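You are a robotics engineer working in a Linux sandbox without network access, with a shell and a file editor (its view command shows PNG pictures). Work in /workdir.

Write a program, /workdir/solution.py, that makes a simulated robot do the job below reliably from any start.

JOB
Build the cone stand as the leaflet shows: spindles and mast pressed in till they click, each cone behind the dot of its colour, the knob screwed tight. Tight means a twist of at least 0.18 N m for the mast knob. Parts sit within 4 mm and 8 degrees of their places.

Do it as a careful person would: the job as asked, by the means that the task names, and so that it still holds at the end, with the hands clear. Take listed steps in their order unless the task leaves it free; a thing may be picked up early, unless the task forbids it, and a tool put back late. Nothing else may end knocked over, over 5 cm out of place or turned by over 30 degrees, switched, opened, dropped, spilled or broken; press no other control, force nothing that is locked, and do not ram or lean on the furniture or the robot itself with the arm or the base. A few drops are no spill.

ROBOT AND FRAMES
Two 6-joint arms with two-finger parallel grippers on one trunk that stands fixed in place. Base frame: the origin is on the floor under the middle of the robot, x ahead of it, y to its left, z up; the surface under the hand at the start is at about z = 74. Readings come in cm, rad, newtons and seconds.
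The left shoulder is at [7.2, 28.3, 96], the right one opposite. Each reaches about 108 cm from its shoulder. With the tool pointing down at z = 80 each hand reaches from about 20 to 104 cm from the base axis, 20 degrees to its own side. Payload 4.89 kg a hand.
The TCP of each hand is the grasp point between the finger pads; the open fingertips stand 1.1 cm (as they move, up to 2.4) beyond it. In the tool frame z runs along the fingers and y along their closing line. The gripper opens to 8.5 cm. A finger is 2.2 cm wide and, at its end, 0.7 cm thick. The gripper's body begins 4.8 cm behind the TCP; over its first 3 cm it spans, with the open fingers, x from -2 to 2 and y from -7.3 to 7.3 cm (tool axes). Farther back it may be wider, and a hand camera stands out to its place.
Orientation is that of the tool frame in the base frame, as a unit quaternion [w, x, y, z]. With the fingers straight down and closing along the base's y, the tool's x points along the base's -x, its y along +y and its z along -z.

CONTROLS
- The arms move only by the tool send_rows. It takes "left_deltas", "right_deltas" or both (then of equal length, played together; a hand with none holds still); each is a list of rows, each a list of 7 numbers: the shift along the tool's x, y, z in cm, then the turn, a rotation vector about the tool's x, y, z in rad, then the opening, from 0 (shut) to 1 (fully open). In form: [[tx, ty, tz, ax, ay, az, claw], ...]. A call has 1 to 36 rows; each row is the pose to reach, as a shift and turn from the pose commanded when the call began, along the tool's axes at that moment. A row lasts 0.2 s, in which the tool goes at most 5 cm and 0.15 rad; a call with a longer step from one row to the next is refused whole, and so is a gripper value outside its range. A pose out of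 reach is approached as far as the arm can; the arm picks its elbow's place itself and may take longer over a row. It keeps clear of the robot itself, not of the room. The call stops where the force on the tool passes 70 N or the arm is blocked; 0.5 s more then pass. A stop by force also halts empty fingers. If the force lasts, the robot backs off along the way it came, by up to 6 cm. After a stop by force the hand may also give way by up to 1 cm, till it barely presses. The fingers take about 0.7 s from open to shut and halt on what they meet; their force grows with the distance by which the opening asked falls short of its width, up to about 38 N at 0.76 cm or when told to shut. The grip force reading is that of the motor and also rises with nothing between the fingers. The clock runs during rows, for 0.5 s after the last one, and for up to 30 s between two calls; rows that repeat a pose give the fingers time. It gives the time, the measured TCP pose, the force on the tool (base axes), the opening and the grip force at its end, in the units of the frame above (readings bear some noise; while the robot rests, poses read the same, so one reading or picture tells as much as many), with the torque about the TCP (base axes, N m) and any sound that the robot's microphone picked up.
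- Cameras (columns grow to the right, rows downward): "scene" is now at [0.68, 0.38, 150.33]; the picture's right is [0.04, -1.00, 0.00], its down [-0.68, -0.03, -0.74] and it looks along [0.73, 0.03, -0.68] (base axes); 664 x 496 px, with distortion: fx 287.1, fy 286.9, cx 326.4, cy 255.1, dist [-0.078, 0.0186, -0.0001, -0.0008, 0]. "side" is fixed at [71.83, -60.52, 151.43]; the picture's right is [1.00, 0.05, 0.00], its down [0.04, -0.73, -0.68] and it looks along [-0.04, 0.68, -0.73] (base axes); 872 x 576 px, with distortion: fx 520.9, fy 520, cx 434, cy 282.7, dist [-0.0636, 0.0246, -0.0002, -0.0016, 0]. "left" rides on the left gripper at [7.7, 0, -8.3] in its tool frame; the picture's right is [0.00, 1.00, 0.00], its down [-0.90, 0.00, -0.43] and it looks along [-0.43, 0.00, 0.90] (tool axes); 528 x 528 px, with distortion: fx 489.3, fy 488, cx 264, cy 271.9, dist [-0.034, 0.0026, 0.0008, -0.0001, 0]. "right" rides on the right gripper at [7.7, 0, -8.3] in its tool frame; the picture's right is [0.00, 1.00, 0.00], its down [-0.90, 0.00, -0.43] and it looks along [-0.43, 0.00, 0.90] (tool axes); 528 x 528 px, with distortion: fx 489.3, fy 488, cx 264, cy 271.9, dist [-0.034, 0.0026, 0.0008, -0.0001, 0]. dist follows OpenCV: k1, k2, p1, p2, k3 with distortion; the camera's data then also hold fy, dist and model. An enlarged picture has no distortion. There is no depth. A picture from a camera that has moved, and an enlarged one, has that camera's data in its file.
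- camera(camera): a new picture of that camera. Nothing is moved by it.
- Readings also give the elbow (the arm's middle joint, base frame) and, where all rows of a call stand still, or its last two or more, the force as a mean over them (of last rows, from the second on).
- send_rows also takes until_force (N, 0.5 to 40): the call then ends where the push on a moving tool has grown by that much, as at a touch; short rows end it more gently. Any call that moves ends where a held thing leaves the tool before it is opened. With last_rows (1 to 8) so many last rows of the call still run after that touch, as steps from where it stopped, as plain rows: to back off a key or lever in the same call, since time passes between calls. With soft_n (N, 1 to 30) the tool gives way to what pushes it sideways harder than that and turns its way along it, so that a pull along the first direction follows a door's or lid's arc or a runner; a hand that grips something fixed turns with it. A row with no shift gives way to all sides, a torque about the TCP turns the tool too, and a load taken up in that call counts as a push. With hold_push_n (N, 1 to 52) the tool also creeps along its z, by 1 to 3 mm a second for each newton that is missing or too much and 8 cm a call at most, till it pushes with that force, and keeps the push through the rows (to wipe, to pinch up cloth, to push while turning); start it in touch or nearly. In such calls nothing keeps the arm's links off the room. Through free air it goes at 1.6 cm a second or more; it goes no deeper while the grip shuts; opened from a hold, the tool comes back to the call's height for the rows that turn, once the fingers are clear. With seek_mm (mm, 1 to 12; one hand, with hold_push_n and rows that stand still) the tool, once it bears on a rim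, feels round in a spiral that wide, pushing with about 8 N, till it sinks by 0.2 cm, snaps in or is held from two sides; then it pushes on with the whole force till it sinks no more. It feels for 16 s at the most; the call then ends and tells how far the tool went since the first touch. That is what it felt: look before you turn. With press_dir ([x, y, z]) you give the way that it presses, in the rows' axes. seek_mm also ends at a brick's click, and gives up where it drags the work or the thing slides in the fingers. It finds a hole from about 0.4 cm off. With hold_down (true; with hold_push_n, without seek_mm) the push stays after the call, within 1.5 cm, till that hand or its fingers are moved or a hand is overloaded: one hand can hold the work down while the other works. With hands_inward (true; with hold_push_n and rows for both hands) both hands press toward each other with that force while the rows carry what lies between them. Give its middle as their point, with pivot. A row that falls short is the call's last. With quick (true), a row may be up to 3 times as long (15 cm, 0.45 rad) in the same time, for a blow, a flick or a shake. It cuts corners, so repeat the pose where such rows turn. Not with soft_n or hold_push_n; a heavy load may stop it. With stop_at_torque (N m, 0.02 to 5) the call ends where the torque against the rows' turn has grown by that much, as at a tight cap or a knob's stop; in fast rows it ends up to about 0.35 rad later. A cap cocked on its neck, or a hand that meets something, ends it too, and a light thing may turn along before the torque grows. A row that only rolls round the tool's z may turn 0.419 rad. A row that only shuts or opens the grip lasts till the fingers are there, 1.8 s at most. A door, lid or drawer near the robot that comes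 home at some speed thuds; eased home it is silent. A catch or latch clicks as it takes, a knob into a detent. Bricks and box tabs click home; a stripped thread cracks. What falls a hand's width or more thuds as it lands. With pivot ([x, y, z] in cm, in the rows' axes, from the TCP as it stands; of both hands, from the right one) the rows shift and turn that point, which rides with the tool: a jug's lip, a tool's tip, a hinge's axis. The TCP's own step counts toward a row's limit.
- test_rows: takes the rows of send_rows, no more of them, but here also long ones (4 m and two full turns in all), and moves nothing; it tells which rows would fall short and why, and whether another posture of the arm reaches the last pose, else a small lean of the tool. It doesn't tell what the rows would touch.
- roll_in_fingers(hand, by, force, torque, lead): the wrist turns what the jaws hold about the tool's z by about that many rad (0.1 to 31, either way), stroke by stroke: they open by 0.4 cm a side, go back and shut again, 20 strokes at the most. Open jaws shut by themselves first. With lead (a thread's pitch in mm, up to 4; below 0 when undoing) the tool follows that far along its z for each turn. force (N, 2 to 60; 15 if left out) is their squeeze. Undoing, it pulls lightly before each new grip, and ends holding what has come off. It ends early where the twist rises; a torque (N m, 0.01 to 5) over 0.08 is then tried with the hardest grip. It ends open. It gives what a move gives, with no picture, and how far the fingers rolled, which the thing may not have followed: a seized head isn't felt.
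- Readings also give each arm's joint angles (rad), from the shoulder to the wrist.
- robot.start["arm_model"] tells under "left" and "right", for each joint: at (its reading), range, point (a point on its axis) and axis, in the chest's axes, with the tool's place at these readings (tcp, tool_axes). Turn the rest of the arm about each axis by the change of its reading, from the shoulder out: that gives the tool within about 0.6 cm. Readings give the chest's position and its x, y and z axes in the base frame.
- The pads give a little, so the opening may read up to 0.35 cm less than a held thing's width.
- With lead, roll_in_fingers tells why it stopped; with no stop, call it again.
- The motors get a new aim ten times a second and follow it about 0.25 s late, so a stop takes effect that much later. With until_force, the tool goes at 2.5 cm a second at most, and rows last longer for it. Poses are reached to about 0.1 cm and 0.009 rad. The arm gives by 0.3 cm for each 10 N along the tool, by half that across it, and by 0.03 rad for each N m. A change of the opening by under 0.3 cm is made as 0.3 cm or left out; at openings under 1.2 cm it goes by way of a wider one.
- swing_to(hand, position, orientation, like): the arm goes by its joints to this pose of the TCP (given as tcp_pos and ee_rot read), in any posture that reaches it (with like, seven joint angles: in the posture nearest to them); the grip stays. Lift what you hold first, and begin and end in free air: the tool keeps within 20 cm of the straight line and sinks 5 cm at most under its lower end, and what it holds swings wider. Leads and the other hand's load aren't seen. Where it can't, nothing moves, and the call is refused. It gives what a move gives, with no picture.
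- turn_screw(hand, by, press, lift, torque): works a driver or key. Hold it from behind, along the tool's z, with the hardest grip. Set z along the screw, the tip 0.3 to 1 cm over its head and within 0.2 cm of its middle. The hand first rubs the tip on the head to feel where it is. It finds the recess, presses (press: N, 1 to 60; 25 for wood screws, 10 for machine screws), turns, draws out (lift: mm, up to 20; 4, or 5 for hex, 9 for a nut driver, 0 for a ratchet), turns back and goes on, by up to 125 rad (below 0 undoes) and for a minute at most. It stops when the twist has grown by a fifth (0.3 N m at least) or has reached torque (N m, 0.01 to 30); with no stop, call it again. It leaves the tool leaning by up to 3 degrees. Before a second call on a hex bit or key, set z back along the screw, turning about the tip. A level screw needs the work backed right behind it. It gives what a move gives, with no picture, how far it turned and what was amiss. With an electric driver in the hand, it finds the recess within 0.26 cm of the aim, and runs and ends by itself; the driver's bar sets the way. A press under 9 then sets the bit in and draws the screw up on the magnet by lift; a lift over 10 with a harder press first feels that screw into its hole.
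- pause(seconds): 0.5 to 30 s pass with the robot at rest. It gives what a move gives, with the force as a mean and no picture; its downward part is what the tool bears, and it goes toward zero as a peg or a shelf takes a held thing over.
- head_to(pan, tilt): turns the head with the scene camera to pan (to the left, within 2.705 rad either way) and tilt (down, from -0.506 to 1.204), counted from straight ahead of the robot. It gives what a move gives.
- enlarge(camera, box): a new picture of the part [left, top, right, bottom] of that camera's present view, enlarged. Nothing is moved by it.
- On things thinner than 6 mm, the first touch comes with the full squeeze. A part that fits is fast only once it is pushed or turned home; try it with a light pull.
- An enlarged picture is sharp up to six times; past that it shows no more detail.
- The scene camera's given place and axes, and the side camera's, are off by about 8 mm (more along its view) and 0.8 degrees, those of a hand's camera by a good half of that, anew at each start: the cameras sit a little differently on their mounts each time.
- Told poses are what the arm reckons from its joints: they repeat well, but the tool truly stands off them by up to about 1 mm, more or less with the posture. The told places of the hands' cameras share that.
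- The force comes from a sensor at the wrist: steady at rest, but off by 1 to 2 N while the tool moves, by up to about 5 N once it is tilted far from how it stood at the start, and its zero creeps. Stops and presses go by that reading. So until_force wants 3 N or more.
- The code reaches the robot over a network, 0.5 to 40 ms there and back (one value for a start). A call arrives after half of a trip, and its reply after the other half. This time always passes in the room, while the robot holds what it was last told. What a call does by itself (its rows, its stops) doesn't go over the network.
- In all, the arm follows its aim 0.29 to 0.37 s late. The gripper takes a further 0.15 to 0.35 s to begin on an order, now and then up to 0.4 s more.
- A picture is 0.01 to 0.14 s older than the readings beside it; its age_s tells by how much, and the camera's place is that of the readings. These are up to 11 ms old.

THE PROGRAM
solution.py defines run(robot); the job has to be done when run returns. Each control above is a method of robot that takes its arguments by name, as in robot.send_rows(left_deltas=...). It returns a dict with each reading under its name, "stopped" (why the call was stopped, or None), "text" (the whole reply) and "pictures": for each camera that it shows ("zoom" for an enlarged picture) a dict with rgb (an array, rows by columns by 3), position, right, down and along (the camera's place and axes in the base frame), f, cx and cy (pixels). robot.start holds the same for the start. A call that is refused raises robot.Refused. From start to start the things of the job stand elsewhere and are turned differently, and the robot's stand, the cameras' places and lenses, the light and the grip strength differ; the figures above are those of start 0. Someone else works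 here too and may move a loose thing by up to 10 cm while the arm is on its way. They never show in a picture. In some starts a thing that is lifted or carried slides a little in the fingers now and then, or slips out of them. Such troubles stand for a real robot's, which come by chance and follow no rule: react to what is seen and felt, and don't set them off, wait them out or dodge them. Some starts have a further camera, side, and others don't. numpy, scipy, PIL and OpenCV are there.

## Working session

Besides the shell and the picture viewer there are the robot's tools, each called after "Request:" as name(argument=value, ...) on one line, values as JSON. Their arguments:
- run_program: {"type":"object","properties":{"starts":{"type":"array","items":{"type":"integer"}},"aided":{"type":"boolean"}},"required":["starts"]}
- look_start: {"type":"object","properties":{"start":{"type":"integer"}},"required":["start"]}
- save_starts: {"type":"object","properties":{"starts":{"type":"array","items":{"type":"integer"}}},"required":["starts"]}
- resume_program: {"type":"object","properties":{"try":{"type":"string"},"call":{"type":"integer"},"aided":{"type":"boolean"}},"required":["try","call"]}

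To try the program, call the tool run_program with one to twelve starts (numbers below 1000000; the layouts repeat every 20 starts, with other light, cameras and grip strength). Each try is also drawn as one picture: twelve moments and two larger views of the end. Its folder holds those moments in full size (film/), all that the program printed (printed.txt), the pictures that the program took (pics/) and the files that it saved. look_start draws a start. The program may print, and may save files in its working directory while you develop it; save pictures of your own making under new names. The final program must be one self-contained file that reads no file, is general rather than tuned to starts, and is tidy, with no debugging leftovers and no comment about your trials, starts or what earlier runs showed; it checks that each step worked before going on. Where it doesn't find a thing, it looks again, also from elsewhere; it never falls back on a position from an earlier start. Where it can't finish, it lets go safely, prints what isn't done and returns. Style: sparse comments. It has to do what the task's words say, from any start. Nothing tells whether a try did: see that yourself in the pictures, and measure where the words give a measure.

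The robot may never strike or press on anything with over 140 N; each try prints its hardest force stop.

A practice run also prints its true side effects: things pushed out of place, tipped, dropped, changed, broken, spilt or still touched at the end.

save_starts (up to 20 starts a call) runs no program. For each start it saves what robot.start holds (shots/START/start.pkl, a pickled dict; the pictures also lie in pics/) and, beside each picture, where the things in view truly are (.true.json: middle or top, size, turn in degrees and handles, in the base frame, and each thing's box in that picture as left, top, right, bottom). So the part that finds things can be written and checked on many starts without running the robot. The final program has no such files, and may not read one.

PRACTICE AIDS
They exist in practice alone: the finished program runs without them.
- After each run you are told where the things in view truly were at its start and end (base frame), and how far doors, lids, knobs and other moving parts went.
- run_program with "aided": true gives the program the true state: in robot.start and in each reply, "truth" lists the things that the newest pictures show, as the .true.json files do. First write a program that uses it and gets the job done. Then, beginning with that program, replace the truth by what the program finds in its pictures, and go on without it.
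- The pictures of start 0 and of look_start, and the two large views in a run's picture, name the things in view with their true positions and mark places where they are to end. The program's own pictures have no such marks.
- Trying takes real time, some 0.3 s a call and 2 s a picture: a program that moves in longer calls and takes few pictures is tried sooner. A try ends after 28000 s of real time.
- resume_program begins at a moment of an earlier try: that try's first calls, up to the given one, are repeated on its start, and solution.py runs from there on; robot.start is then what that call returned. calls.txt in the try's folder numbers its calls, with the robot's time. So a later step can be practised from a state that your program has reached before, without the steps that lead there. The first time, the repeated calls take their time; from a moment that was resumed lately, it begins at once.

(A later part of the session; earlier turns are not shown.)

```bash
cd /workdir && cat src/c_vision.py
```

```text
# Vision

MOUNT = Pose([7.67, 0, -8.26], pitch(np.radians(-25.5)) @ spin(np.pi / 2))
SIGHT = np.r_[0.08, 0.16, 0.28, np.arange(0.45, 70, 0.35)]
PROFILE = np.arange(-14, 14.1, 0.5)
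WIDE = 8, 4, 2, 1, 0.8

# Ranges of log(red / green), log(blue / green) and log(brightness), each less that of the mat.
COLOURS = {'mat': ((-0.17, -0.12, -2), (0.14, 0.1, 0.7)),
           'white': ((0.17, 0.03, -0.3), (0.43, 0.25, 3)),
           'grey': ((0.16, 0.06, -3), (0.43, 0.28, 0.6)),
           'black': ((0.18, 0.06, -3), (0.43, 0.28, 0.1)),
           'metal': ((0.12, -0.2, -3), (0.55, 0.25, 3)),
           'red': ((0.65, -0.15, -3), (3, 0.4, 3)),
           'yellow': ((0.2, -3, -3), (0.8, -0.25, 3)),
           'blue': ((-0.5, 0.35, -3), (0.25, 3, 3)),
           'teal': ((-3, 0.05, -3), (-0.15, 0.33, 3))}


def sample(image, pixels):
    flat = pixels.reshape(-1, pixels.shape[-2], 2).astype(np.float32)
    values = cv2.remap(image, flat, None, cv2.INTER_LINEAR, borderMode=cv2.BORDER_REPLICATE)
    return values.reshape(pixels.shape[:-1] + image.shape[2:])


class View:
    """A hand camera's picture. The mount is the hand's, so a later calibration applies to it too."""

    def __init__(self, hand, picture):
        axes = np.array([picture['right'], picture['down'], picture['along']]).T
        self.hand, self.tool = hand, Pose(hand.pose.p, turn(rotvec(axes @ MOUNT.R.T)))
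        self.fingers = fingers(hand.width, hand.width)
        self.focal = np.array([picture['f'], picture['fy']])
        self.centre = np.array([picture['cx'], picture['cy']])
        self.dist = picture['dist']
        rgb = cv2.GaussianBlur(picture['rgb'].astype(np.float32), (0, 0), 0.7)
        self.size = np.array(rgb.shape[1::-1])
        self.slopes = [cv2.Scharr(rgb, -1, *d, scale=1 / 32) for d in ((1, 0), (0, 1))]
        self.grain = max(1.5, 2 * np.median(norm(self.slopes[0])))
        logs = np.log(rgb + 12)
        self.tones = np.dstack([logs[..., 0] - logs[..., 1], logs[..., 2] - logs[..., 1], logs.mean(-1)])

    def past_fingers(self, dimmed=()):
        """1 where the view is free, 0 on the fingers and a half on the dimmed bodies."""
        free = np.ones(self.size[::-1], np.float32)
        for shape, pose in [*dimmed, (self.fingers, self.tool)]:
            for piece in shape.solids:
                corners = self.project(pose.place(piece.skin(9 if isinstance(piece, Block) else 0.8)))
                cv2.fillConvexPoly(free, cv2.convexHull(np.int32(corners)), 0.5 * (shape is not self.fingers))
        return free

    def mask(self, colour):
        low, high = self.hand.mat_tone + np.array(COLOURS[colour])
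        return cv2.inRange(self.tones, low, high).astype(np.float32) / 255

    def directions(self, blur):
        """Each pixel's edge direction, as the cosine and sine of twice its angle, faded where edges are weak."""
        gx, gy = self.slopes
        xx, yy, xy = (cv2.GaussianBlur((a * b).sum(-1), (0, 0), blur) for a, b in ((gx, gx), (gy, gy), (gx, gy)))
        return np.float32(np.dstack([xx - yy, 2 * xy]) / (xx + yy + 6 * self.grain ** 2)[..., None])

    @property
    def camera(self):
        return self.tool @ self.hand.mount

    def project(self, points, camera=None):
        q = (camera or self.camera).local(points)
        depth = np.maximum(q[..., 2], 0.1)
        x, y = np.clip(q[..., 0] / depth, -2, 2), np.clip(q[..., 1] / depth, -2, 2)
        k1, k2, p1, p2, _ = self.dist
        r = x * x + y * y
        gain = 1 + r * (k1 + k2 * r) + 2 * (p1 * y + p2 * x)
        return np.stack([x * gain + p2 * r, y * gain + p1 * r], -1) * self.focal + self.centre

    def framed(self, pixels):
        inside = (pixels > 3) & (pixels < self.size - 4)
        return inside[..., 0] & inside[..., 1]

    def hidden(self, points, bodies, margin):
        sight = unit(self.camera.p - points)
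        covered = np.zeros(len(points), bool)
        for shape, pose in bodies:
            offset = pose.place(shape.middle) - points
            along = (offset * sight).sum(1)
            near = norm(offset - np.maximum(along, 0)[:, None] * sight) < shape.radius + margin
            if near.any():
                steps = SIGHT[(SIGHT > along[near].min() - shape.radius) & (SIGHT < along[near].max() + shape.radius)]
                rays = pose.local(points[near])[:, None] + steps[:, None] * (sight[near] @ pose.R)[:, None]
                covered[near] |= shape.contains(rays, margin).any(1)
        return covered

    def outline(self, shape, pose, others=None):
        """The visible edge points, their normals in the picture, and the share that nothing else hides."""
        points, tangents = shape.edges(pose.local(self.camera.p))
        points, tangents = pose.place(points), tangents @ pose.R.T
        own = ~self.hidden(points, [(shape, pose)], -0.02)
        points, tangents = points[own], tangents[own]
        pixels = self.project(points)
        along = (self.project(points + 0.01 * tangents) - pixels) * 100
        keep = self.framed(pixels) & (norm(along) > 2)
        if others is not None:
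            keep[keep] = ~self.hidden(points[keep], [(self.fingers, self.tool), *others], 0.08)
        return points[keep], unit(along[keep])[:, ::-1] * [1, -1], keep.mean()

    def peaks(self, pixels, normals):
        """Places and strengths of the picture's edges along each normal."""
        places = pixels[:, None] + PROFILE[:, None] * normals[:, None]
        gx, gy = (sample(slope, places) for slope in self.slopes)
        nx, ny = normals.T[..., None, None]
        across, along = norm(gx * nx + gy * ny), norm(gy * nx - gx * ny)
        before, value, after = across[:, :-4], across[:, 2:-2], across[:, 4:]
        is_peak = (value >= across[:, 1:-3]) & (value > across[:, 3:-1]) & (value > before) & (value > after)
        offset = PROFILE[2:-2] + 0.5 * (after - before) / np.maximum(2 * value - before - after, 1e-3) * is_peak
        strength = value ** 2 / (value ** 2 + self.grain ** 2 + 4 * along[:, 2:-2] ** 2)
        return offset, is_peak * strength ** 2 * (value / (value.max(1, keepdims=True) + 1e-3)) ** 0.25


class Sighting:
    """A pose, with how well its edges match in the two views that suit it best: all, and in the worst direction.

    evidence weighs the edges that were found against those that were not, in all views."""

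    def __init__(self, pose, matches=(), evidence=0.):
        self.pose, self.matches, self.evidence = pose, [match for match, _ in matches], evidence
        self.match, self.worst = np.mean(sorted(matches)[-2:], 0) if matches else (0, 0)


def by_direction(normals):
    """How much each edge point counts toward each of eight directions in the picture."""
    return (normals @ circle(1, 0, 16)[:8, :2].T) ** 4 + 1e-4


def fit(shape, guess, views, slack, others=(), frame=np.eye(3), pivot=None, widths=(4, 2, 1, 0.8), seen=0.2):
    """Moves the shape till its edges lie on those of the pictures that show at least the share seen of them.

    slack is the expected error of the guess: shifts along, then turns about, the axes of frame."""
    slack = np.array(slack, float)
    pivot = guess.place(shape.middle) if pivot is None else pivot
    state = np.zeros(6)

    def posed(change):
        shift, twist = (change * slack).reshape(2, 3) @ frame.T
        return guess.turned(twist, pivot).shifted(shift)

    for width in widths:
        pose, nudged, rows = posed(state), [posed(state + d) for d in np.eye(6) * 0.01], {}
        for view in views:
            points, normals, share = view.outline(shape, pose, others)
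            if len(points) >= 12 and share >= seen:
                pixels, local = view.project(points), pose.local(points)
                moved = view.project(np.array([other.place(local) for other in nudged]))
                rows[view] = normals, ((moved - pixels) * normals).sum(-1).T * 100, *view.peaks(pixels, normals)
        if not rows:
            return Sighting(guess)
        views = list(rows)
        normals, slopes, offsets, strengths = (np.vstack(column) for column in zip(*rows.values()))
        step = np.zeros(6)
        for _ in range(6):
            pull = strengths * np.exp(-0.5 * ((offsets - (slopes @ step)[:, None]) / width) ** 2)
            total = pull.sum(1) + 1e-9
            weighted = slopes.T * total / (total + 0.15) / max(width, 1.5) ** 2
            target = (pull * offsets).sum(1) / total
            step = np.linalg.solve(weighted @ slopes + np.eye(6), weighted @ target - state)
        state = state + step
    found, cuts = pull.max(1), np.cumsum([len(row[0]) for row in rows.values()])[:-1]
    matches = [(match.mean(), (match @ weights / weights.sum(0)).min())
               for match, weights in zip(np.split(found, cuts), np.split(by_direction(normals), cuts))]
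    return Sighting(posed(state), matches, (found - 0.2).sum())


def square_grid(half, step):
    ticks = np.arange(-int(half / step), int(half / step) + 1) * step
    return np.stack(np.meshgrid(ticks, ticks, 0), -1).reshape(-1, 3)


def agreement(directions, pixels, normals):
    """For each set of pixels, how well the picture's edges there lie across the normals."""
    (nx, ny), weights = normals.T, by_direction(normals)
    edges = sample(directions, pixels).reshape(len(pixels), -1)
    scores = edges * np.c_[nx * nx - ny * ny, 2 * nx * ny].ravel() @ np.repeat(weights / weights.sum(0), 2, 0)
    return (scores.mean(1) + scores.min(1)) / 2


def shortlist(shape, view, colour, stances, tiles, shifts):
    """The stances on the tiles, the most promising first: by their colour and, for a lying rod, by edges along it."""
    trend = view.directions(5) if shape in (SPINDLE.shape, MAST.shape) and stances[0].axis[2] < 0.9 else None
    spots, ranked = tiles[:, None, None] + shifts[:, None], []
    for stance in stances if len(tiles) else ():
        body, surround = (view.project(spots + stance.place(points)) for points in (shape.core, shape.halo))
        inside = sample(colour, body).mean(-1)
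        ranks = inside - 0.6 * sample(colour, surround).mean(-1)
        if trend is not None:
            x, y = unit(view.project(tiles + stance.p + stance.axis) - view.project(tiles + stance.p)).T
            ranks += (sample(trend, body).mean(-2) * np.c_[y * y - x * x, -2 * x * y][:, None]).sum(-1)
        ranks = np.where(inside > 0.35, ranks, 0).max(1)
        ranked += [(rank, stance.shifted(tile)) for rank, tile in zip(ranks, tiles) if rank > 0]
    return [pose for _, pose in sorted(ranked, key=first, reverse=True)]


def search(shape, view, stances, centre, radius, known=(), barred=None, count=10):
    """The poses that look most like the shape: one of the stances, its body shifted to within radius of centre."""
    coarse, free = 2.5 if shape is BASE else 1, view.past_fingers(known)
    colour = cv2.GaussianBlur(view.mask(shape.colour_at(stances[0])) * free, (0, 0), 1)
    known_outlines = cv2.morphologyEx(free, cv2.MORPH_GRADIENT, np.ones((8, 8))) == 0.5
    directions = view.directions(coarse) * ~known_outlines[..., None]
    stances = [stance.shifted(-stance.place(shape.core.mean(0)) * FLAT) for stance in stances]

    tile = min(radius, 2)
    tiles = square_grid(radius + tile - 0.01, 2 * tile) + centre * FLAT
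    middles = tiles + stances[0].place(shape.core.mean(0))
    pixels, scales = view.project(middles), view.focal[0] / norm(middles - view.camera.p)
    to_colour = sample(cv2.distanceTransform(np.uint8(colour < 0.5), cv2.DIST_L2, 3), pixels) / scales
    shown = (np.abs(pixels / view.size - 0.5) < 0.55).all(1) & (to_colour < 4)
    tiles = tiles[shown & (barred[cells(tiles)] < 6) if barred is not None else shown]
    promising = shortlist(shape, view, colour, stances, tiles, square_grid(tile, min(0.5 * coarse, 1)))

    hits = []
    for pose in promising[:150 if shape is BASE else 500]:
        points, normals, share = view.outline(shape, pose)
        if len(points) < 20 or share < 0.4:
            continue
        every = len(points) // 80 + 1
        points, normals = np.vstack([points[::every], pose.place(shape.core)]), normals[::every]
        shifts = square_grid(tile, max(0.07, 1.5 * coarse * norm(points.mean(0) - view.camera.p) / view.focal[0]))
        pixels = view.project(points)
        slopes = np.array([view.project(points + axis) - pixels for axis in np.eye(3)]).reshape(3, -1)
        edge, body = np.split(pixels + (shifts @ slopes).reshape(len(shifts), -1, 2), [len(normals)], 1)
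        score = agreement(directions, edge, normals) * share * np.sqrt(sample(colour, body).mean(1))
        if barred is not None:
            score *= barred[cells(pose.place(shape.middle) + shifts)] == 0
        hits.append((score.max(), pose.shifted(shifts[score.argmax()])))

    best = []
    for score, pose in sorted(hits, key=first, reverse=True):
        rivals = sum(norm(pose.place(shape.middle) - other.place(shape.middle)) < 1.5 for other in best)
        if score > 0.08 and len(best) < count and rivals < (1 if len(stances) == 1 else 3):
            best.append(pose)
    return best


def triangulate(shape, pose, seen_in, views, others):
    """Shifts and tips a pose in the ways that one view cannot tell apart, till it suits the other views."""
    middle = pose.place(shape.middle)
    ray = unit(middle - seen_in.camera.p)
    across = unit(np.cross(ray, seen_in.camera.R[:, 0]))
    tips = square_grid(0.45, min(0.3 / shape.radius, 0.1))[:, :2] @ [across, np.cross(ray, across)]
    changes = np.array([np.r_[depth * ray, tip] for depth in np.arange(-3.5, 2, 0.25) for tip in tips])
    scores = -0.1 * norm(changes[:, 3:])
    for view in views:
        points, normals, share = view.outline(shape, pose, others)
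        if view is not seen_in and share > 0.3:
            points, normals = (rows[::len(rows) // 60 + 1] for rows in (points, normals))
            pixels = view.project(points)
            moves = [*np.eye(3)[:, None], *np.cross(np.eye(3)[:, None], points - middle)]
            slopes = np.array([view.project(points + 0.01 * move) - pixels for move in moves]).reshape(6, -1) * 100
            scores += agreement(view.directions(1.5), pixels + (changes @ slopes).reshape(len(changes), -1, 2), normals)
    shift, tip = changes[scores.argmax()].reshape(2, 3)
    return pose.turned(tip, middle).shifted(shift)


def follow_slide(shape, pose, pivot, view):
    """Finds a part that is held at pivot, where it may have slid up or down in the fingers, or swung between them.

    One view tells little along its own direction, so the plainest kind of slide that fits is taken."""
    across = view.tool.R[:, 1]
    frame = np.c_[np.cross(across, -UP), across, -UP]

    def score(sighting):
        return (sighting.match + sighting.worst) / 2

    def best_fit(drops, swings, leeway):
        leeway = [0.04, 0.08, leeway[0], 0.008, leeway[1], 0.005]
        return max((fit(shape, pose.turned(angle * across, pivot).raised(-drop), [view], leeway, frame=frame,
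                        pivot=pivot - drop * UP) for drop in drops for angle in swings), key=score)

    drops, swings = np.arange(-2, 4) * 0.4, np.arange(-4, 5) * 0.08
    best = best_fit([0], [0], (0.06, 0.004))
    for sighting, gain in (best_fit(drops, [0], (0.3, 0.004)), 0.06), (best_fit([0], swings, (0.08, 0.04)), 0.08):
        best = sighting if score(sighting) > score(best) + gain else best
    if score(best) < 0.28:
        both = best_fit(drops, 1.5 * swings, (0.3, 0.06))
        best = both if score(both) > score(best) + 0.15 else best
    return best


def overlap(shape, pose, view):
    """How well the shape's silhouette covers one patch of its colour: their intersection over their union."""
    free = view.past_fingers([(shape, pose)])
    mask = cv2.morphologyEx(np.uint8(view.mask(shape.colour_at(pose)) * (free > 0)), cv2.MORPH_OPEN, np.ones((3, 3)))
    patches, body = cv2.connectedComponents(mask)[1], free == 0.5
    patch = patches == 1 + np.bincount(patches[body], minlength=2)[1:].argmax()
    return (patch & body).sum() / max((patch | body).sum(), 1)


def tint(shape, pose, view):
    """The share of the shape's body that has its colour."""
    return sample(view.mask(shape.colour_at(pose)), view.project(pose.place(shape.core))).mean()
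```

```bash
cd /workdir && cat src/d_hand.py src/e_table.py; cat devtail.py x_cfg.py x_rep.py
```

```text
# The arms

ROLL_LIMIT = 2.8
LINK_SKIN = 6.5 * np.vstack([-UP, circle(0.7, -0.7, 6), circle(1, 0, 8)])


class Hand:
    def __init__(self, robot, side):
        self.robot, self.side, self.reply = robot, side, robot.start
        self.opening = min(self.width, FULL_OPENING)
        self.mount, self.mat_tone = MOUNT, None
        self.load, self.grip, self.hold = None, None, None
        self.sounds = []

        model = robot.start['arm_model'][side]
        joints, tcp = (np.array(model[key]) + robot.start['chest position'] for key in ('point', 'tcp'))
        across = np.array(model['axis'][1]) * np.sign(model['axis'][1][1])
        axis = np.array(model['tool_axes'])[:, 2]
        self.shoulder = joints[0]
        self.links = norm(np.cross(joints[[3, 4]] - joints[[1, 3]], across))
        self.wrist_aside = (joints[5] - joints[0]) @ across
        self.wrist_ahead = (tcp - joints[5]) @ unit(np.cross(axis, across))
        self.tool_length = (tcp - joints[5]) @ axis
        self.home = Pose([42, 50 * np.sign(self.shoulder[1]), self.shoulder[2] + 13], DOWN)

    def read(self, name):
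        return np.array(self.reply[f'{self.side}_{name}'], float)

    @property
    def pose(self):
        return Pose(self.read('tcp_pos'), Rotation.from_quat(np.roll(self.read('ee_rot'), -1)).as_matrix())

    @property
    def width(self):
        return float(self.read('gripper_width'))

    @property
    def clicked(self):
        return self.sounds[-1:] in (['snap'], ['click'])

    def carried(self, tool):
        return [(self.load.shape, tool @ self.hold)] if self.load else []

    def joints(self, pose):
        """The wrist's three joints for a tool pose, from the tool back, and the arm's heading."""
        wrist = pose.p - self.tool_length * pose.axis
        x, y, _ = wrist - self.shoulder
        heading = np.arctan2(y, x) - np.arcsin(self.wrist_aside / max(np.hypot(x, y), 15))
        across = np.array([-np.sin(heading), np.cos(heading), 0])
        knuckle = wrist - self.wrist_ahead * unit(np.cross(pose.axis, across))
        return wrist, knuckle, knuckle - self.wrist_aside * across, heading

    def spare_reach(self, pose):
        return self.links.sum() - norm(self.joints(pose)[2] - self.shoulder)

    def headroom(self, pose):
        """How far the tool can sink before the wrist or the forearm comes near the table."""
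        return min(joint[2] for joint in self.joints(pose)[:3]) - TABLE_MIDDLE[2] - 9.5

    def roll(self, pose):
        wrist, knuckle = self.joints(pose)[:2]
        x, y, _ = (knuckle - wrist) @ pose.R
        return np.arctan2(y, x)

    def within_reach(self, pose, spare=0.5):
        while (lack := spare - self.spare_reach(pose)) > 0:
            pose = pose.shifted(-(lack + 0.05) * unit((pose.p - self.shoulder) * FLAT))
        return pose

    def body(self, pose, jaws):
        """Points on the fingers, the gripper, the wrist and the forearm."""
        wrist, knuckle, end, _ = self.joints(pose)
        reach, (upper, fore) = end - self.shoulder, self.links
        along = min((upper ** 2 - fore ** 2) / (2 * norm(reach)) + norm(reach) / 2, upper)
        upward = unit(UP - unit(reach) * unit(reach)[2])
        elbow = self.shoulder + along * unit(reach) + np.sqrt(upper ** 2 - along ** 2) * upward
        chain = [(wrist + 5 * pose.axis, wrist, 2), (wrist, knuckle, 4), (knuckle, end, 5), (end, elbow, 12)]
        links = (np.vstack([np.linspace(*link) for link in chain])[:, None] + LINK_SKIN).reshape(-1, 3)
        return np.vstack([pose.place(jaws.skin), pose.place(PALM.skin), links])

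    def path(self, start, end):
        """Poses a row apart. The tool turns the way that keeps the wrist within its range."""
        ends = []
        for pose in start, end:
            lean = swing(-UP, pose.axis)
            level, heading = turn(-lean) @ pose.R @ DOWN, self.joints(pose)[3]
            ends.append(np.r_[pose.p, lean, heading + wrap(np.arctan2(level[1, 0], level[0, 0]) - heading)])
        change = ends[1] - ends[0]
        count = int(max(norm(change[:3]) / 3.5, (norm(change[3:6]) + abs(change[6])) / 0.135)) + 1
        states = np.linspace(*ends, count + 1)[1:]
        return [self.within_reach(Pose(s[:3], turn(s[3:6]) @ spin(s[6]) @ DOWN)) for s in states]

    def play(self, steps, openings, **options):
        rows = np.c_[np.array(steps, float), np.broadcast_to(openings, len(steps)) / FULL_OPENING]
        try:
            self.reply = self.robot.send_rows(**{f'{self.side}_deltas': rows.tolist()}, **options)
        except self.robot.Refused as refusal:
            raise Trouble(f'a move was refused: {refusal}') from refusal

    def send(self, steps, openings=None, **options):
        """Plays steps, each a shift and a rotation vector in the tool's axes. Tells whether the call was stopped."""
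        self.play(steps, self.opening if openings is None else openings, **options)
        for text in self.reply['text'].splitlines():
            if text.startswith('heard'):
                self.sounds += re.findall('snap|click|pop|crack', text)
        if re.search('leant on|something outside', self.reply['text']):
            self.play([np.r_[2.5 * UP @ self.pose.R, 0, 0, 0]] * 2, self.opening)
            raise Trouble(f'the {self.side} arm touched something')
        return self.reply['stopped'] is not None

    def follow(self, poses, **options):
        back = self.pose.inverse()
        steps = [back @ pose for pose in poses]
        return self.send([np.r_[step.p, rotvec(step.R)] for step in steps], **options)

    def go(self, goal):
        for _ in range(5):
            poses = self.path(self.pose, goal)
            if self.follow(poses[:21] + poses[:21][-1:] * 2):
                raise Trouble(f'the {self.side} hand was stopped: {self.reply["stopped"]}')
            if len(poses) <= 21 and norm(self.pose.p - poses[-1].p) < 0.6:
                return
        raise Trouble(f'the {self.side} hand does not get where it should')

    def settle(self, goal, point=(0, 0, 0), within=0.08):
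        """Goes to goal and corrects till the given point of the tool is where it should be."""
        for _ in range(3):
            error = goal.place(point) - self.pose.place(point)
            if norm(rotvec(goal.R @ self.pose.R.T)) > 0.011 or norm(error) > 1:
                self.go(goal)
            elif norm(error * [1, 1, 0.3]) > within:
                self.follow([self.pose.shifted(error)] * 3)
        if norm((goal.place(point) - self.pose.place(point)) * FLAT) > 0.4:
            raise Trouble(f'the {self.side} hand does not reach its aim')

    def rise(self, z):
        if self.pose.p[2] < z - 0.7:
            self.go(self.pose.at_height(z))

    def lower(self, z, force=5, gently=0.6):
        """Sinks straight to z, slowly over the last stretch, or till it touches. Gives how far it fell short."""
        for _ in range(3):
            pose = self.pose
            drop = min(pose.p[2] - z, self.headroom(pose))
            if drop <= 0:
                break
            fast = max(drop - gently, 0)
            depths = np.r_[np.linspace(0, fast, int(np.ceil(fast / 2)) + 1)[1:],
                           np.linspace(fast, drop, int(np.ceil((drop - fast) / 0.15)) + 1)[1:], drop]
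            self.follow([pose.raised(-depth) for depth in depths], until_force=force)
            if 'left the tool' not in (self.reply['stopped'] or '') or self.read('wrist_force')[2] > force / 2:
                break
        return self.pose.p[2] - z

    def press(self, force, rows=8, way=-UP, **options):
        self.send(np.zeros((rows, 6)), hold_push_n=force, press_dir=(way @ self.pose.R).tolist(), **options)

    def is_fast(self):
        """Pulls lightly, and tells whether the held part stays where it is."""
        z = self.pose.p[2]
        self.press(3.5, rows=5, way=UP)
        return self.pose.p[2] - z < 0.7

    def roll_by(self, angle, **options):
        angles = np.linspace(0, angle, int(abs(angle) / 0.41) + 2)
        self.send([(0, 0, 0, 0, 0, a) for a in [*angles[1:], angle]], **options)

    def set_opening(self, opening):
        if opening != self.opening:
            self.opening = opening
            for _ in range(3):
                if not self.send(np.zeros((1, 6))):
                    break

    def squeeze(self, opening):
        """Closes slowly on a soft part, which a quick grip would bounce off."""
        start, self.opening = self.opening, opening
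        for openings in np.linspace(start, opening, 8)[[*range(1, 8), 7, 7]], [opening] * 2:
            self.send(np.zeros((len(openings), 6)), openings)

    def look(self):
        view = View(self, self.robot.camera(camera=self.side)['pictures'][self.side])
        green = (view.tones[..., 0] < -0.1) & (view.tones[..., 1] < 0.1)
        if self.mat_tone is None and green.any():
            self.mat_tone = np.median(view.tones[green], 0)
        return view


# Obstacles and grips

CELL, CORNER, CELLS = 0.25, np.array([20., -85.]), np.array([420, 680])
THIN_TRAY, THICK_TRAY = 0.85, 1.7


def cells(points):
    index = np.clip(np.rint((points[..., :2] - CORNER) / CELL).astype(int), 0, CELLS - 1)
    return index[..., 0], index[..., 1]


def disc(radius):
    return cv2.getStructuringElement(cv2.MORPH_ELLIPSE, (2 * round(radius / CELL) + 1,) * 2)


class Table:
    """Where the mat is bare, where something flat lies on it, and where the leaflet rises."""

    def __init__(self, views, base):
        self.z = base.p[2]
        self.points = np.dstack([np.moveaxis(np.indices(CELLS), 0, -1) * CELL + CORNER, np.full(CELLS, self.z)])
        self.seen, self.mat, self.white = np.zeros((3, *CELLS))
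        self.under_base = BASE.contains(base.local(self.points), 0.8)
        self.thickness, self.covered, self.top = np.full(CELLS, THICK_TRAY), None, None
        self.add(views)

        paper = self.covered & (self.white > 0.5 * self.seen) & ~BASE.contains(base.local(self.points), 1.5)
        paper = cv2.morphologyEx(cv2.morphologyEx(np.uint8(paper), cv2.MORPH_OPEN, disc(0.5)), cv2.MORPH_CLOSE, disc(2))
        labels = ndimage.label(paper)[0]
        paper = (labels > 0) & (np.bincount(labels.ravel())[labels] * CELL ** 2 > 120)
        behind = np.maximum.accumulate(paper, 0).cumsum(0) * CELL
        self.leaflet = np.where(behind > 0, np.minimum(1 + 1.8 * behind, 27), 0)

    def add(self, views):
        for view in views:
            pixels = view.project(self.points)
            shown = view.framed(pixels) & (sample(view.past_fingers(), pixels) > 0.5)
            smooth = cv2.medianBlur(np.uint8(view.mask('mat')), 7)
            self.seen += shown
            self.mat += shown & (sample(smooth, pixels) > 0)
            self.white += shown & (sample(view.mask('white'), pixels) > 0.5)
        covered = np.uint8((self.mat <= np.minimum(0.15 * self.seen, 1)) & ~self.under_base)
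        covered = cv2.morphologyEx(covered, cv2.MORPH_CLOSE, disc(0.25))
        self.covered = (covered & cv2.dilate(cv2.morphologyEx(covered, cv2.MORPH_OPEN, disc(2)), disc(1))) > 0
        bare = cv2.morphologyEx(np.uint8(self.mat > 0.5 * self.seen), cv2.MORPH_OPEN, disc(1.5))
        self.top = cv2.dilate(cv2.fillConvexPoly(bare, cv2.convexHull(cv2.findNonZero(bare)), 1), disc(2))

    @property
    def barred(self):
        """Above 0 where no part can be: behind the leaflet's foot and off the table."""
        return np.where(self.top, self.leaflet, np.inf)

    def mark_thin(self, spots):
        """Takes what lies round these spots for the thin tray."""
        for spot in spots:
            self.thickness[norm((self.points - spot) * FLAT) < 12] = THIN_TRAY

    def heights(self, floor=0.):
        """Flat things count as high as a tray, unless a part that rests on one at height floor shows them lower."""
        flat = np.minimum(self.thickness, floor - self.z) if floor > self.z + 0.4 else self.thickness
        return np.float32(self.z + np.maximum(self.covered * flat, self.leaflet))


class Relief:
    """The height of all that is in the way, widened by a few margins."""
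    MARGINS = 0, 0.25, 0.75, 1.5, 2.75

    def __init__(self, heights, bodies):
        for shape, pose in bodies:
            skin = pose.place(shape.skin)
            np.maximum.at(heights, cells(skin), skin[:, 2])
        self.layers = np.dstack([cv2.dilate(heights, disc(margin)) for margin in self.MARGINS])

    def depth(self, points):
        return (self.layers[cells(points)] - points[:, 2:]).max(0)

    def gaps(self, points, margin):
        return points[:, 2] - self.layers[(*cells(points), self.MARGINS.index(margin))]

    def clearance(self, points, margin):
        return self.gaps(points, margin).min()


def rate(hand, kind, pose, grip, tool, relief, extra_play=0.):
    """The cost of gripping or letting go of a part at this pose, and the lift that keeps the fingers off the ground."""
    lean = angle_between(tool.axis, -UP)
    if lean > 1.3 or abs(tool.R[2, 1]) > 0.3 or hand.headroom(tool) < 2:
        return np.inf, 0
    spare, roll = hand.spare_reach(tool.raised(max(kind.entry, 4) + 1.5)), abs(hand.roll(tool))
    if spare < 0.7 or roll > ROLL_LIMIT - 0.3 * lean:
        return np.inf, 0
    depth = relief.depth(hand.body(tool, fingers(grip.width, grip.opening)))
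    lift = max(0, depth[0] + 0.1)
    overlap = grip.depth * np.cos(lean) + 1.1 * np.sin(lean) + 0.15 * kind.width - 0.45
    if lift > (kind.play if pose.axis[2] > 0.9 else max(overlap, kind.play)) + extra_play:
        return np.inf, 0
    crowding = np.clip(depth[1:] - lift, 0, 0.5) @ [16, 8, 3, 0.8]
    strain = 0.25 * max(0, 3 - spare) + 0.01 * norm(tool.p - hand.shoulder) + 0.15 * roll
    return crowding + 2 * lift + 5 * lean + 20 * abs(tool.R[2, 1]) + strain, lift


def ways_to_take(hands, part, grips, relief):
    """The grips that have room, the best first: each as its cost, the hand, the grip and the part's turn."""
    ways, poses = [], [part.pose @ turned for turned in part.kind.alike]
    for hand, grip in itertools.product(hands, grips):
        costs = []
        for pose in poses:
            tool = pose @ grip.pose
            tried = sum(norm(tool.p - old.p) < 1.5 and abs(tool.R[:, 1] @ old.R[:, 1]) > 0.85 for old in part.tried_grips)
            costs.append(rate(hand, part.kind, pose, grip, tool, relief, 0.08)[0] + 3 * tried)
        lever = norm((part.pose.place(grip.point) - part.middle) * FLAT)
        foot_unseen = angle_between(unit((grip.pose @ MOUNT).inverse().p), UP) > 0.42
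        cost = min(costs) + 0.4 * lever + 3.5 * (grip.opening - grip.width < 1.5) + 2 * foot_unseen
        if cost < np.inf:
            ways.append((cost, hand, grip, part.kind.alike[int(np.argmin(costs))]))
    return sorted(ways, key=first)


def best_release(hand, kind, grip, hold, goals, relief, screwing=False):
    """The cost of the best of these goals, and its number. Screwing wants an upright tool that is wound back."""
    costs, back = [], hold.inverse()
    for goal in goals:
        tool = goal @ back
        cost = rate(hand, kind, goal, grip, tool, relief, 0.4)[0]
        if screwing:
            cost += 2 * (ROLL_LIMIT - hand.roll(tool)) if angle_between(tool.axis, -UP) < 0.1 else np.inf
        costs.append(cost)
    return min(costs), int(np.argmin(costs))


def best_way(ways, kind, goals, relief, screwing=False):
    """Of the ways to take a part, the one that also suits one of the goals best, or None."""
    least, best = np.inf, None
    for cost, hand, grip, turned in ways:
        if cost + 0.8 < least:
            cost += best_release(hand, kind, grip, grip.pose.inverse(), goals, relief, screwing)[0]
            if cost < least:
                least, best = cost, (hand, grip, turned)
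    return best


# ---- development wrapper
import pickle, time, sys, traceback
np.set_printoptions(precision=2, suppress=True, linewidth=250)
LOG = open('log.txt', 'w') if 'QUIET' not in globals() else sys.stdout
REC, NOW = [], [0, 0]
def log(*a): print('%3d %5.1f' % (len(REC), NOW[0]), *a, file=LOG, flush=True)
def pp(p): return 'None' if p is None else '%s ax%s yaw%.0f' % (p.p, p.axis, np.degrees(np.arctan2(p.R[1, 0], p.R[0, 0])))
class Spy:
    def __init__(s, robot): s.r, s.start, s.Refused = robot, robot.start, robot.Refused
    def camera(s, **k):
        r = s.r.camera(**k); q = dict(r); q['pictures'] = {c: {a: b for a, b in p.items() if a != 'rgb'} for c, p in r['pictures'].items()}
        REC.append(('camera', k, q)); log('  cam', k['camera'], sum(e[0] == 'camera' for e in REC) - 1); return r
    def __getattr__(s, name):
        def call(**k):
            if NOW[0] > globals().get('CAP', 1500): raise SystemError('time cap')
            r = getattr(s.r, name)(**k); REC.append((name, k, {a: b for a, b in r.items() if a != 'pictures'})); NOW[0] = r.get('t', NOW[0])
            side = 'left' if 'left_deltas' in k or k.get('hand') == 'left' else 'right'
            extra = [l for l in r['text'].split('\n') if l and not l.startswith(('t:', 'left_', 'right_', 'chest', 'head', 'left joints', 'right joints'))]
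            rows = k.get(side + '_deltas', [[]])
            log('  mv', side[0], len(rows), np.array(rows[-1]), *['%s=%s' % (a, b) for a, b in k.items() if 'deltas' not in a and a != 'press_dir'], '->', np.array(r[side + '_tcp_pos']), 'F', np.array(r[side + '_wrist_force']), 'Tz', r[side + '_torque'][2], 'w', r[side + '_gripper_width'], *[e[:170] for e in extra])
            return r
        return call
def _wrap(cls, name, show=None):
    f = getattr(cls, name)
    def g(self, *a, **k):
        t = time.process_time()
        try: r = f(self, *a, **k)
        except Trouble as e:
            if not hasattr(e, 'logged'): e.logged = 1; log('!!', name, type(e).__name__, e); print('%.0f' % NOW[0], name, e)
            raise
        if show: log(name, show(self, r, *a), '(%.1fs)' % (time.process_time() - t))
        return r
    setattr(cls, name, g)
FITS = []
_fit = fit
def fit(shape, guess, views, *a, **k):
    s = _fit(shape, guess, views, *a, **k); FITS.append((shape, guess, None, s)); del FITS[:-40]; return s
def ms(n): return np.array([f[3].match for f in FITS[-n:]])
def ws(n): return np.array([f[3].worst for f in FITS[-n:]])
B, S = Builder, Scene
NAMES = {'cone holder': 'cone holder', 'mast': 'square mast', 'knob': 'mast knob'}
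def truth_near(name, point):
    T = sum([e[2].get('truth') or [] for e in REC if e[0] == 'camera'][-2:], [])
    T = [t for t in T if t['name'] == ('embroidery cone' if name.endswith(' cone') else NAMES.get(name, name))]
    if not T: return ''
    t = min(T[::-1], key=lambda t: norm(t['centre'] - point))
    return 'ERR%s tilt%s yaw%s' % (point - t['centre'], t['tilt'], t['yaw'])
_fs = follow_slide
def follow_slide(*a):
    del FITS[:]; s = _fs(*a); sc = np.array([(f[3].match + f[3].worst) / 2 for f in FITS])
    FS[:] = ['%.2f/%.2f n%d first%.2f best%.2f' % (s.match, s.worst, len(sc), sc[0], sc.max())]; return s
FS = ['']
def held_log(s, r, h, v):
    return 'hold %s %s %s' % (pp(h.hold), FS[0], truth_near(h.load.kind.name, (v.tool @ h.hold).place(h.load.shape.middle)))
def gp(g): return 'z%.1f tilt%.2f w%.1f/%.1f' % (g.point[2], angle_between(g.pose.axis, -UP), g.width, g.opening)
_wrap(S, 'find', lambda s, r, kind, *a: (kind.name, [pp(p.pose) + (' ' + truth_near(kind.name, p.middle) if p.pose else '') for p in s.parts if p.kind is kind and p.seat is None]))
_wrap(S, 'find_base', lambda s, r, *a: (r, pp(s.base)))
_wrap(B, 'calibrate', lambda s, r, h: (h.side, len(r), h.mount.p - MOUNT.p, pp(s.scene.base)))
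_wrap(S, 'track_base', lambda s, r, *a: '%s m%s w%s' % (pp(r), ms(1), ws(1)))
_wrap(S, 'examine', lambda s, r, p, v: '%s %s m%s w%s tint%.2f %s' % (p.kind.name, pp(p.pose), ms(2), ws(2), tint(p.shape, p.pose, v[0]), truth_near(p.kind.name, p.middle)))
_wrap(B, 'ways_to_take', lambda s, r, p: (p.kind.name, len(r), r and round(r[0][0], 1)))
_take = B.approach
def take(s, p, h, g, t): log('plan', p.kind.name, h.side, gp(g), pp(p.pose @ t @ g.pose)); return _take(s, p, h, g, t)
B.approach = take
_wrap(B, 'take', lambda s, r, p, h, *a: 'hold %s w%.2f' % (pp(h.hold), h.width))
_wrap(B, 'check_hold', held_log)
_wrap(B, 'insert', lambda s, r, h, goal, n: '%s try%d left%.2f %s' % (r, n, (h.pose @ h.hold).p[2] - goal.p[2], h.sounds))
_wrap(B, 'sits', lambda s, r, h, p, seat: '%s m%s w%s off%s' % (r, ms(1), ws(1), FITS[-1][3].pose.place(p.shape.middle) - FITS[-1][1].place(p.shape.middle)))
_wrap(B, 'finish', lambda s, r, p, *a: '==== DONE ' + p.kind.name)
for n in 'tighten', 'move_aside', 'uncover', 'drag': _wrap(B, n, lambda s, r, *a: r)
_wrap(Hand, 'is_fast', lambda s, r: r)
for n in 'screw', 'hunt', 'recover', 'survey', 'push_home', 'make_room', 'refind_base', 'set_down': _wrap(B, n, lambda *a: 'ok')
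_wrap(B, 'advance')
_run = run
def run(robot):
    t = time.time()
    try: _run(Spy(robot))
    except BaseException: log(traceback.format_exc()); raise
    finally:
        if 'QUIET' not in globals(): pickle.dump((robot.start, REC), open('rec.pkl', 'wb'))
        log('real %.0f cpu %.0f rss %d' % (time.time() - t, time.process_time(), __import__('resource').getrusage(0).ru_maxrss // 1024))

CAP = 2200
SEED = 2
COUNTS = {'spindle': 2, 'mast': 3}
SKIP = ['thread guide', 'knob']

# ---- repeated forced drops (development only)
class Redo(Exception): pass
RNG, STATE = [None], dict(in_bring=False, at=None)
_go, _bring = Hand.go, B.bring_in
def bring_in(s, hand, seats):
    name = 'cone' if hand.load.kind.name.endswith(' cone') else hand.load.kind.name
    if RNG[0] is None: RNG[0] = np.random.default_rng(int(1000 * hand.mat_tone[2]) + SEED)
    due = COUNTS.get(name, 0) > 0 and (name not in ('spindle', 'felt pad', 'cone holder', 'cone') or RNG[0].random() < .6)
    STATE.update(in_bring=due, name=name, early=RNG[0].random() < .2)
    try: return _bring(s, hand, seats)
    finally: STATE['in_bring'] = False
B.bring_in = bring_in
def go(h, goal):
    if h.load and STATE['in_bring'] and (STATE['early'] or norm((goal.p - h.pose.p) * FLAT) > 3):
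        STATE['in_bring'] = False; COUNTS[STATE['name']] -= 1
        poses = h.path(h.pose, goal)[:30]; k = int(RNG[0].uniform(.3 if STATE['early'] else 0, 1) * len(poses)) + 1
        o = h.opening; back = h.pose.inverse(); steps = [back @ q for q in poses[:k + 1] + poses[:k + 1][-1:] * 2]
        rows = [[*s.p, *rotvec(s.R), (o if i < k - 3 else min(h.width + 1.5, 8.5)) / 8.5] for i, s in enumerate(steps)]
        h.reply = h.robot.send_rows(**{h.side + '_deltas': [list(map(float, r)) for r in rows]})
        h.opening = min(h.grip.width + 1.5, 8.5); h.send(np.zeros((2, 6))); h.set_opening(o)
        log('DROP', STATE['name'], pp(h.pose @ h.hold)); raise Redo()
    return _go(h, goal)
Hand.go = go
_fill = B.fill
def fill(s, places):
    if places[0][0].name in SKIP: return
    while True:
        try: return _fill(s, places)
        except Redo: s.recover()
        except GiveUp as e: log('==== GAVE UP', e); raise
B.fill = fill
```

```bash
cd /workdir && ls runs | tail -12; cat lg; ./lg 031_start73 'DROP|!!|DONE|hunt|plan|find \(|GAVE|drag|examine' 220 | awk 'NR>0' | tail -60
```

```text
028_start68
028_start69
028_start73
028_start74
029_start73
030_start73
031_start62
031_start63
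031_start65
031_start69
031_start71
031_start73
#!/bin/bash
# lg run [pattern]
grep -v '  mv\|  cam' /workdir/runs/$1/log.txt | grep -E "${2:-.}" | sed -E 's/ +/ /g; s/-0\. /0 /g; s/ \([0-9.]+s\)//' | cut -c1-${3:-190}
566 1307.4 !! check_hold Trouble the mast is no longer held
572 1317.7 find ('mast', ['[77.12 -0.45 76.05] ax[-0.9 0.43 0. ] yaw-26 ERR[ 0.15 0.15 -0.45] tilt90 yaw64.0'])
572 1317.7 hunt ok
572 1317.7 drag False
576 1346.7 find ('mast', ['None'])
576 1346.7 find ('mast', ['None'])
580 1382.5 find ('mast', ['None'])
584 1405.8 find ('mast', ['None'])
588 1435.4 find ('mast', ['None'])
592 1454.4 find ('mast', ['None'])
597 1485.0 find ('mast', ['None'])
601 1500.2 find ('mast', ['None'])
606 1534.3 find ('mast', ['None'])
610 1543.4 find ('mast', ['[89.4 36.93 76.45] ax[0 -1. -0.] yaw-90 ERR[20.57 24.58 -0.05] tilt90 yaw64.0'])
610 1543.4 hunt ok
610 1543.4 plan mast left z6.0 tilt1.57 w1.4/3.1 [89.38 30.93 77.86] ax[ 0. 0. -1.] yaw90
612 1560.1 !! examine Trouble the mast lies the other way round
614 1563.4 plan mast left z13.7 tilt0.47 w1.4/3.1 [89.92 31.79 77.31] ax[-0.01 -0.89 -0.45] yaw-90
617 1572.1 examine mast [89.88 15.48 76.63] ax[0.01 1. 0. ] yaw-91 m[0.29 0.33] w[0.01 0.13] tint0.99 ERR[21.19 21.23 0.14] tilt90 yaw64.0
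622 1581.7 !! take Trouble the left hand does not get where it should
624 1584.8 plan mast left z13.7 tilt0.79 w1.4/3.1 [90.05 30.17 77.64] ax[-0.01 -0.71 -0.71] yaw89
627 1590.1 examine mast [89.88 15.31 76.66] ax[0.01 1. 0. ] yaw-90 m[0.29 0.27] w[0.03 0.13] tint0.88 ERR[21.14 21.06 0.17] tilt90 yaw64.0
629 1594.2 !! examine Trouble the mast is not where it was
636 1605.8 find ('mast', ['None'])
636 1605.8 find ('mast', ['None'])
640 1641.6 find ('mast', ['None'])
644 1664.2 find ('mast', ['None'])
648 1693.9 find ('mast', ['None'])
652 1710.5 find ('mast', ['None'])
656 1728.7 find ('mast', ['None'])
660 1754.7 find ('mast', ['None'])
665 1766.4 find ('mast', ['None'])
669 1796.2 find ('mast', ['None'])
673 1811.1 find ('mast', ['None'])
677 1827.3 find ('mast', ['None'])
677 1827.3 hunt ok
682 1841.3 find ('mast', ['None'])
682 1841.3 find ('mast', ['None'])
686 1880.3 find ('mast', ['None'])
686 1880.3 find ('mast', ['None'])
690 1919.3 find ('mast', ['[76.99 -0.68 76.32] ax[-0.9 0.43 -0.01] yaw154 ERR[ 0.03 -0.07 -0.24] tilt90 yaw64.0'])
690 1919.3 hunt ok
690 1919.3 drag False
694 1955.9 find ('mast', ['None'])
694 1955.9 find ('mast', ['None'])
698 1991.7 find ('mast', ['None'])
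702 2015.2 find ('mast', ['None'])
706 2047.7 find ('mast', ['None'])
710 2068.1 find ('mast', ['None'])
715 2097.0 find ('mast', ['None'])
719 2110.8 find ('mast', ['None'])
724 2141.8 find ('mast', ['None'])
728 2151.7 find ('mast', ['None'])
733 2172.8 find ('mast', ['None'])
737 2182.0 find ('mast', ['None'])
737 2182.0 hunt ok
741 2201.5 find ('mast', ['None'])
741 2201.5 find ('mast', ['None'])
 self.hunt(part)
 File "solution.py", line 1379, in hunt
```

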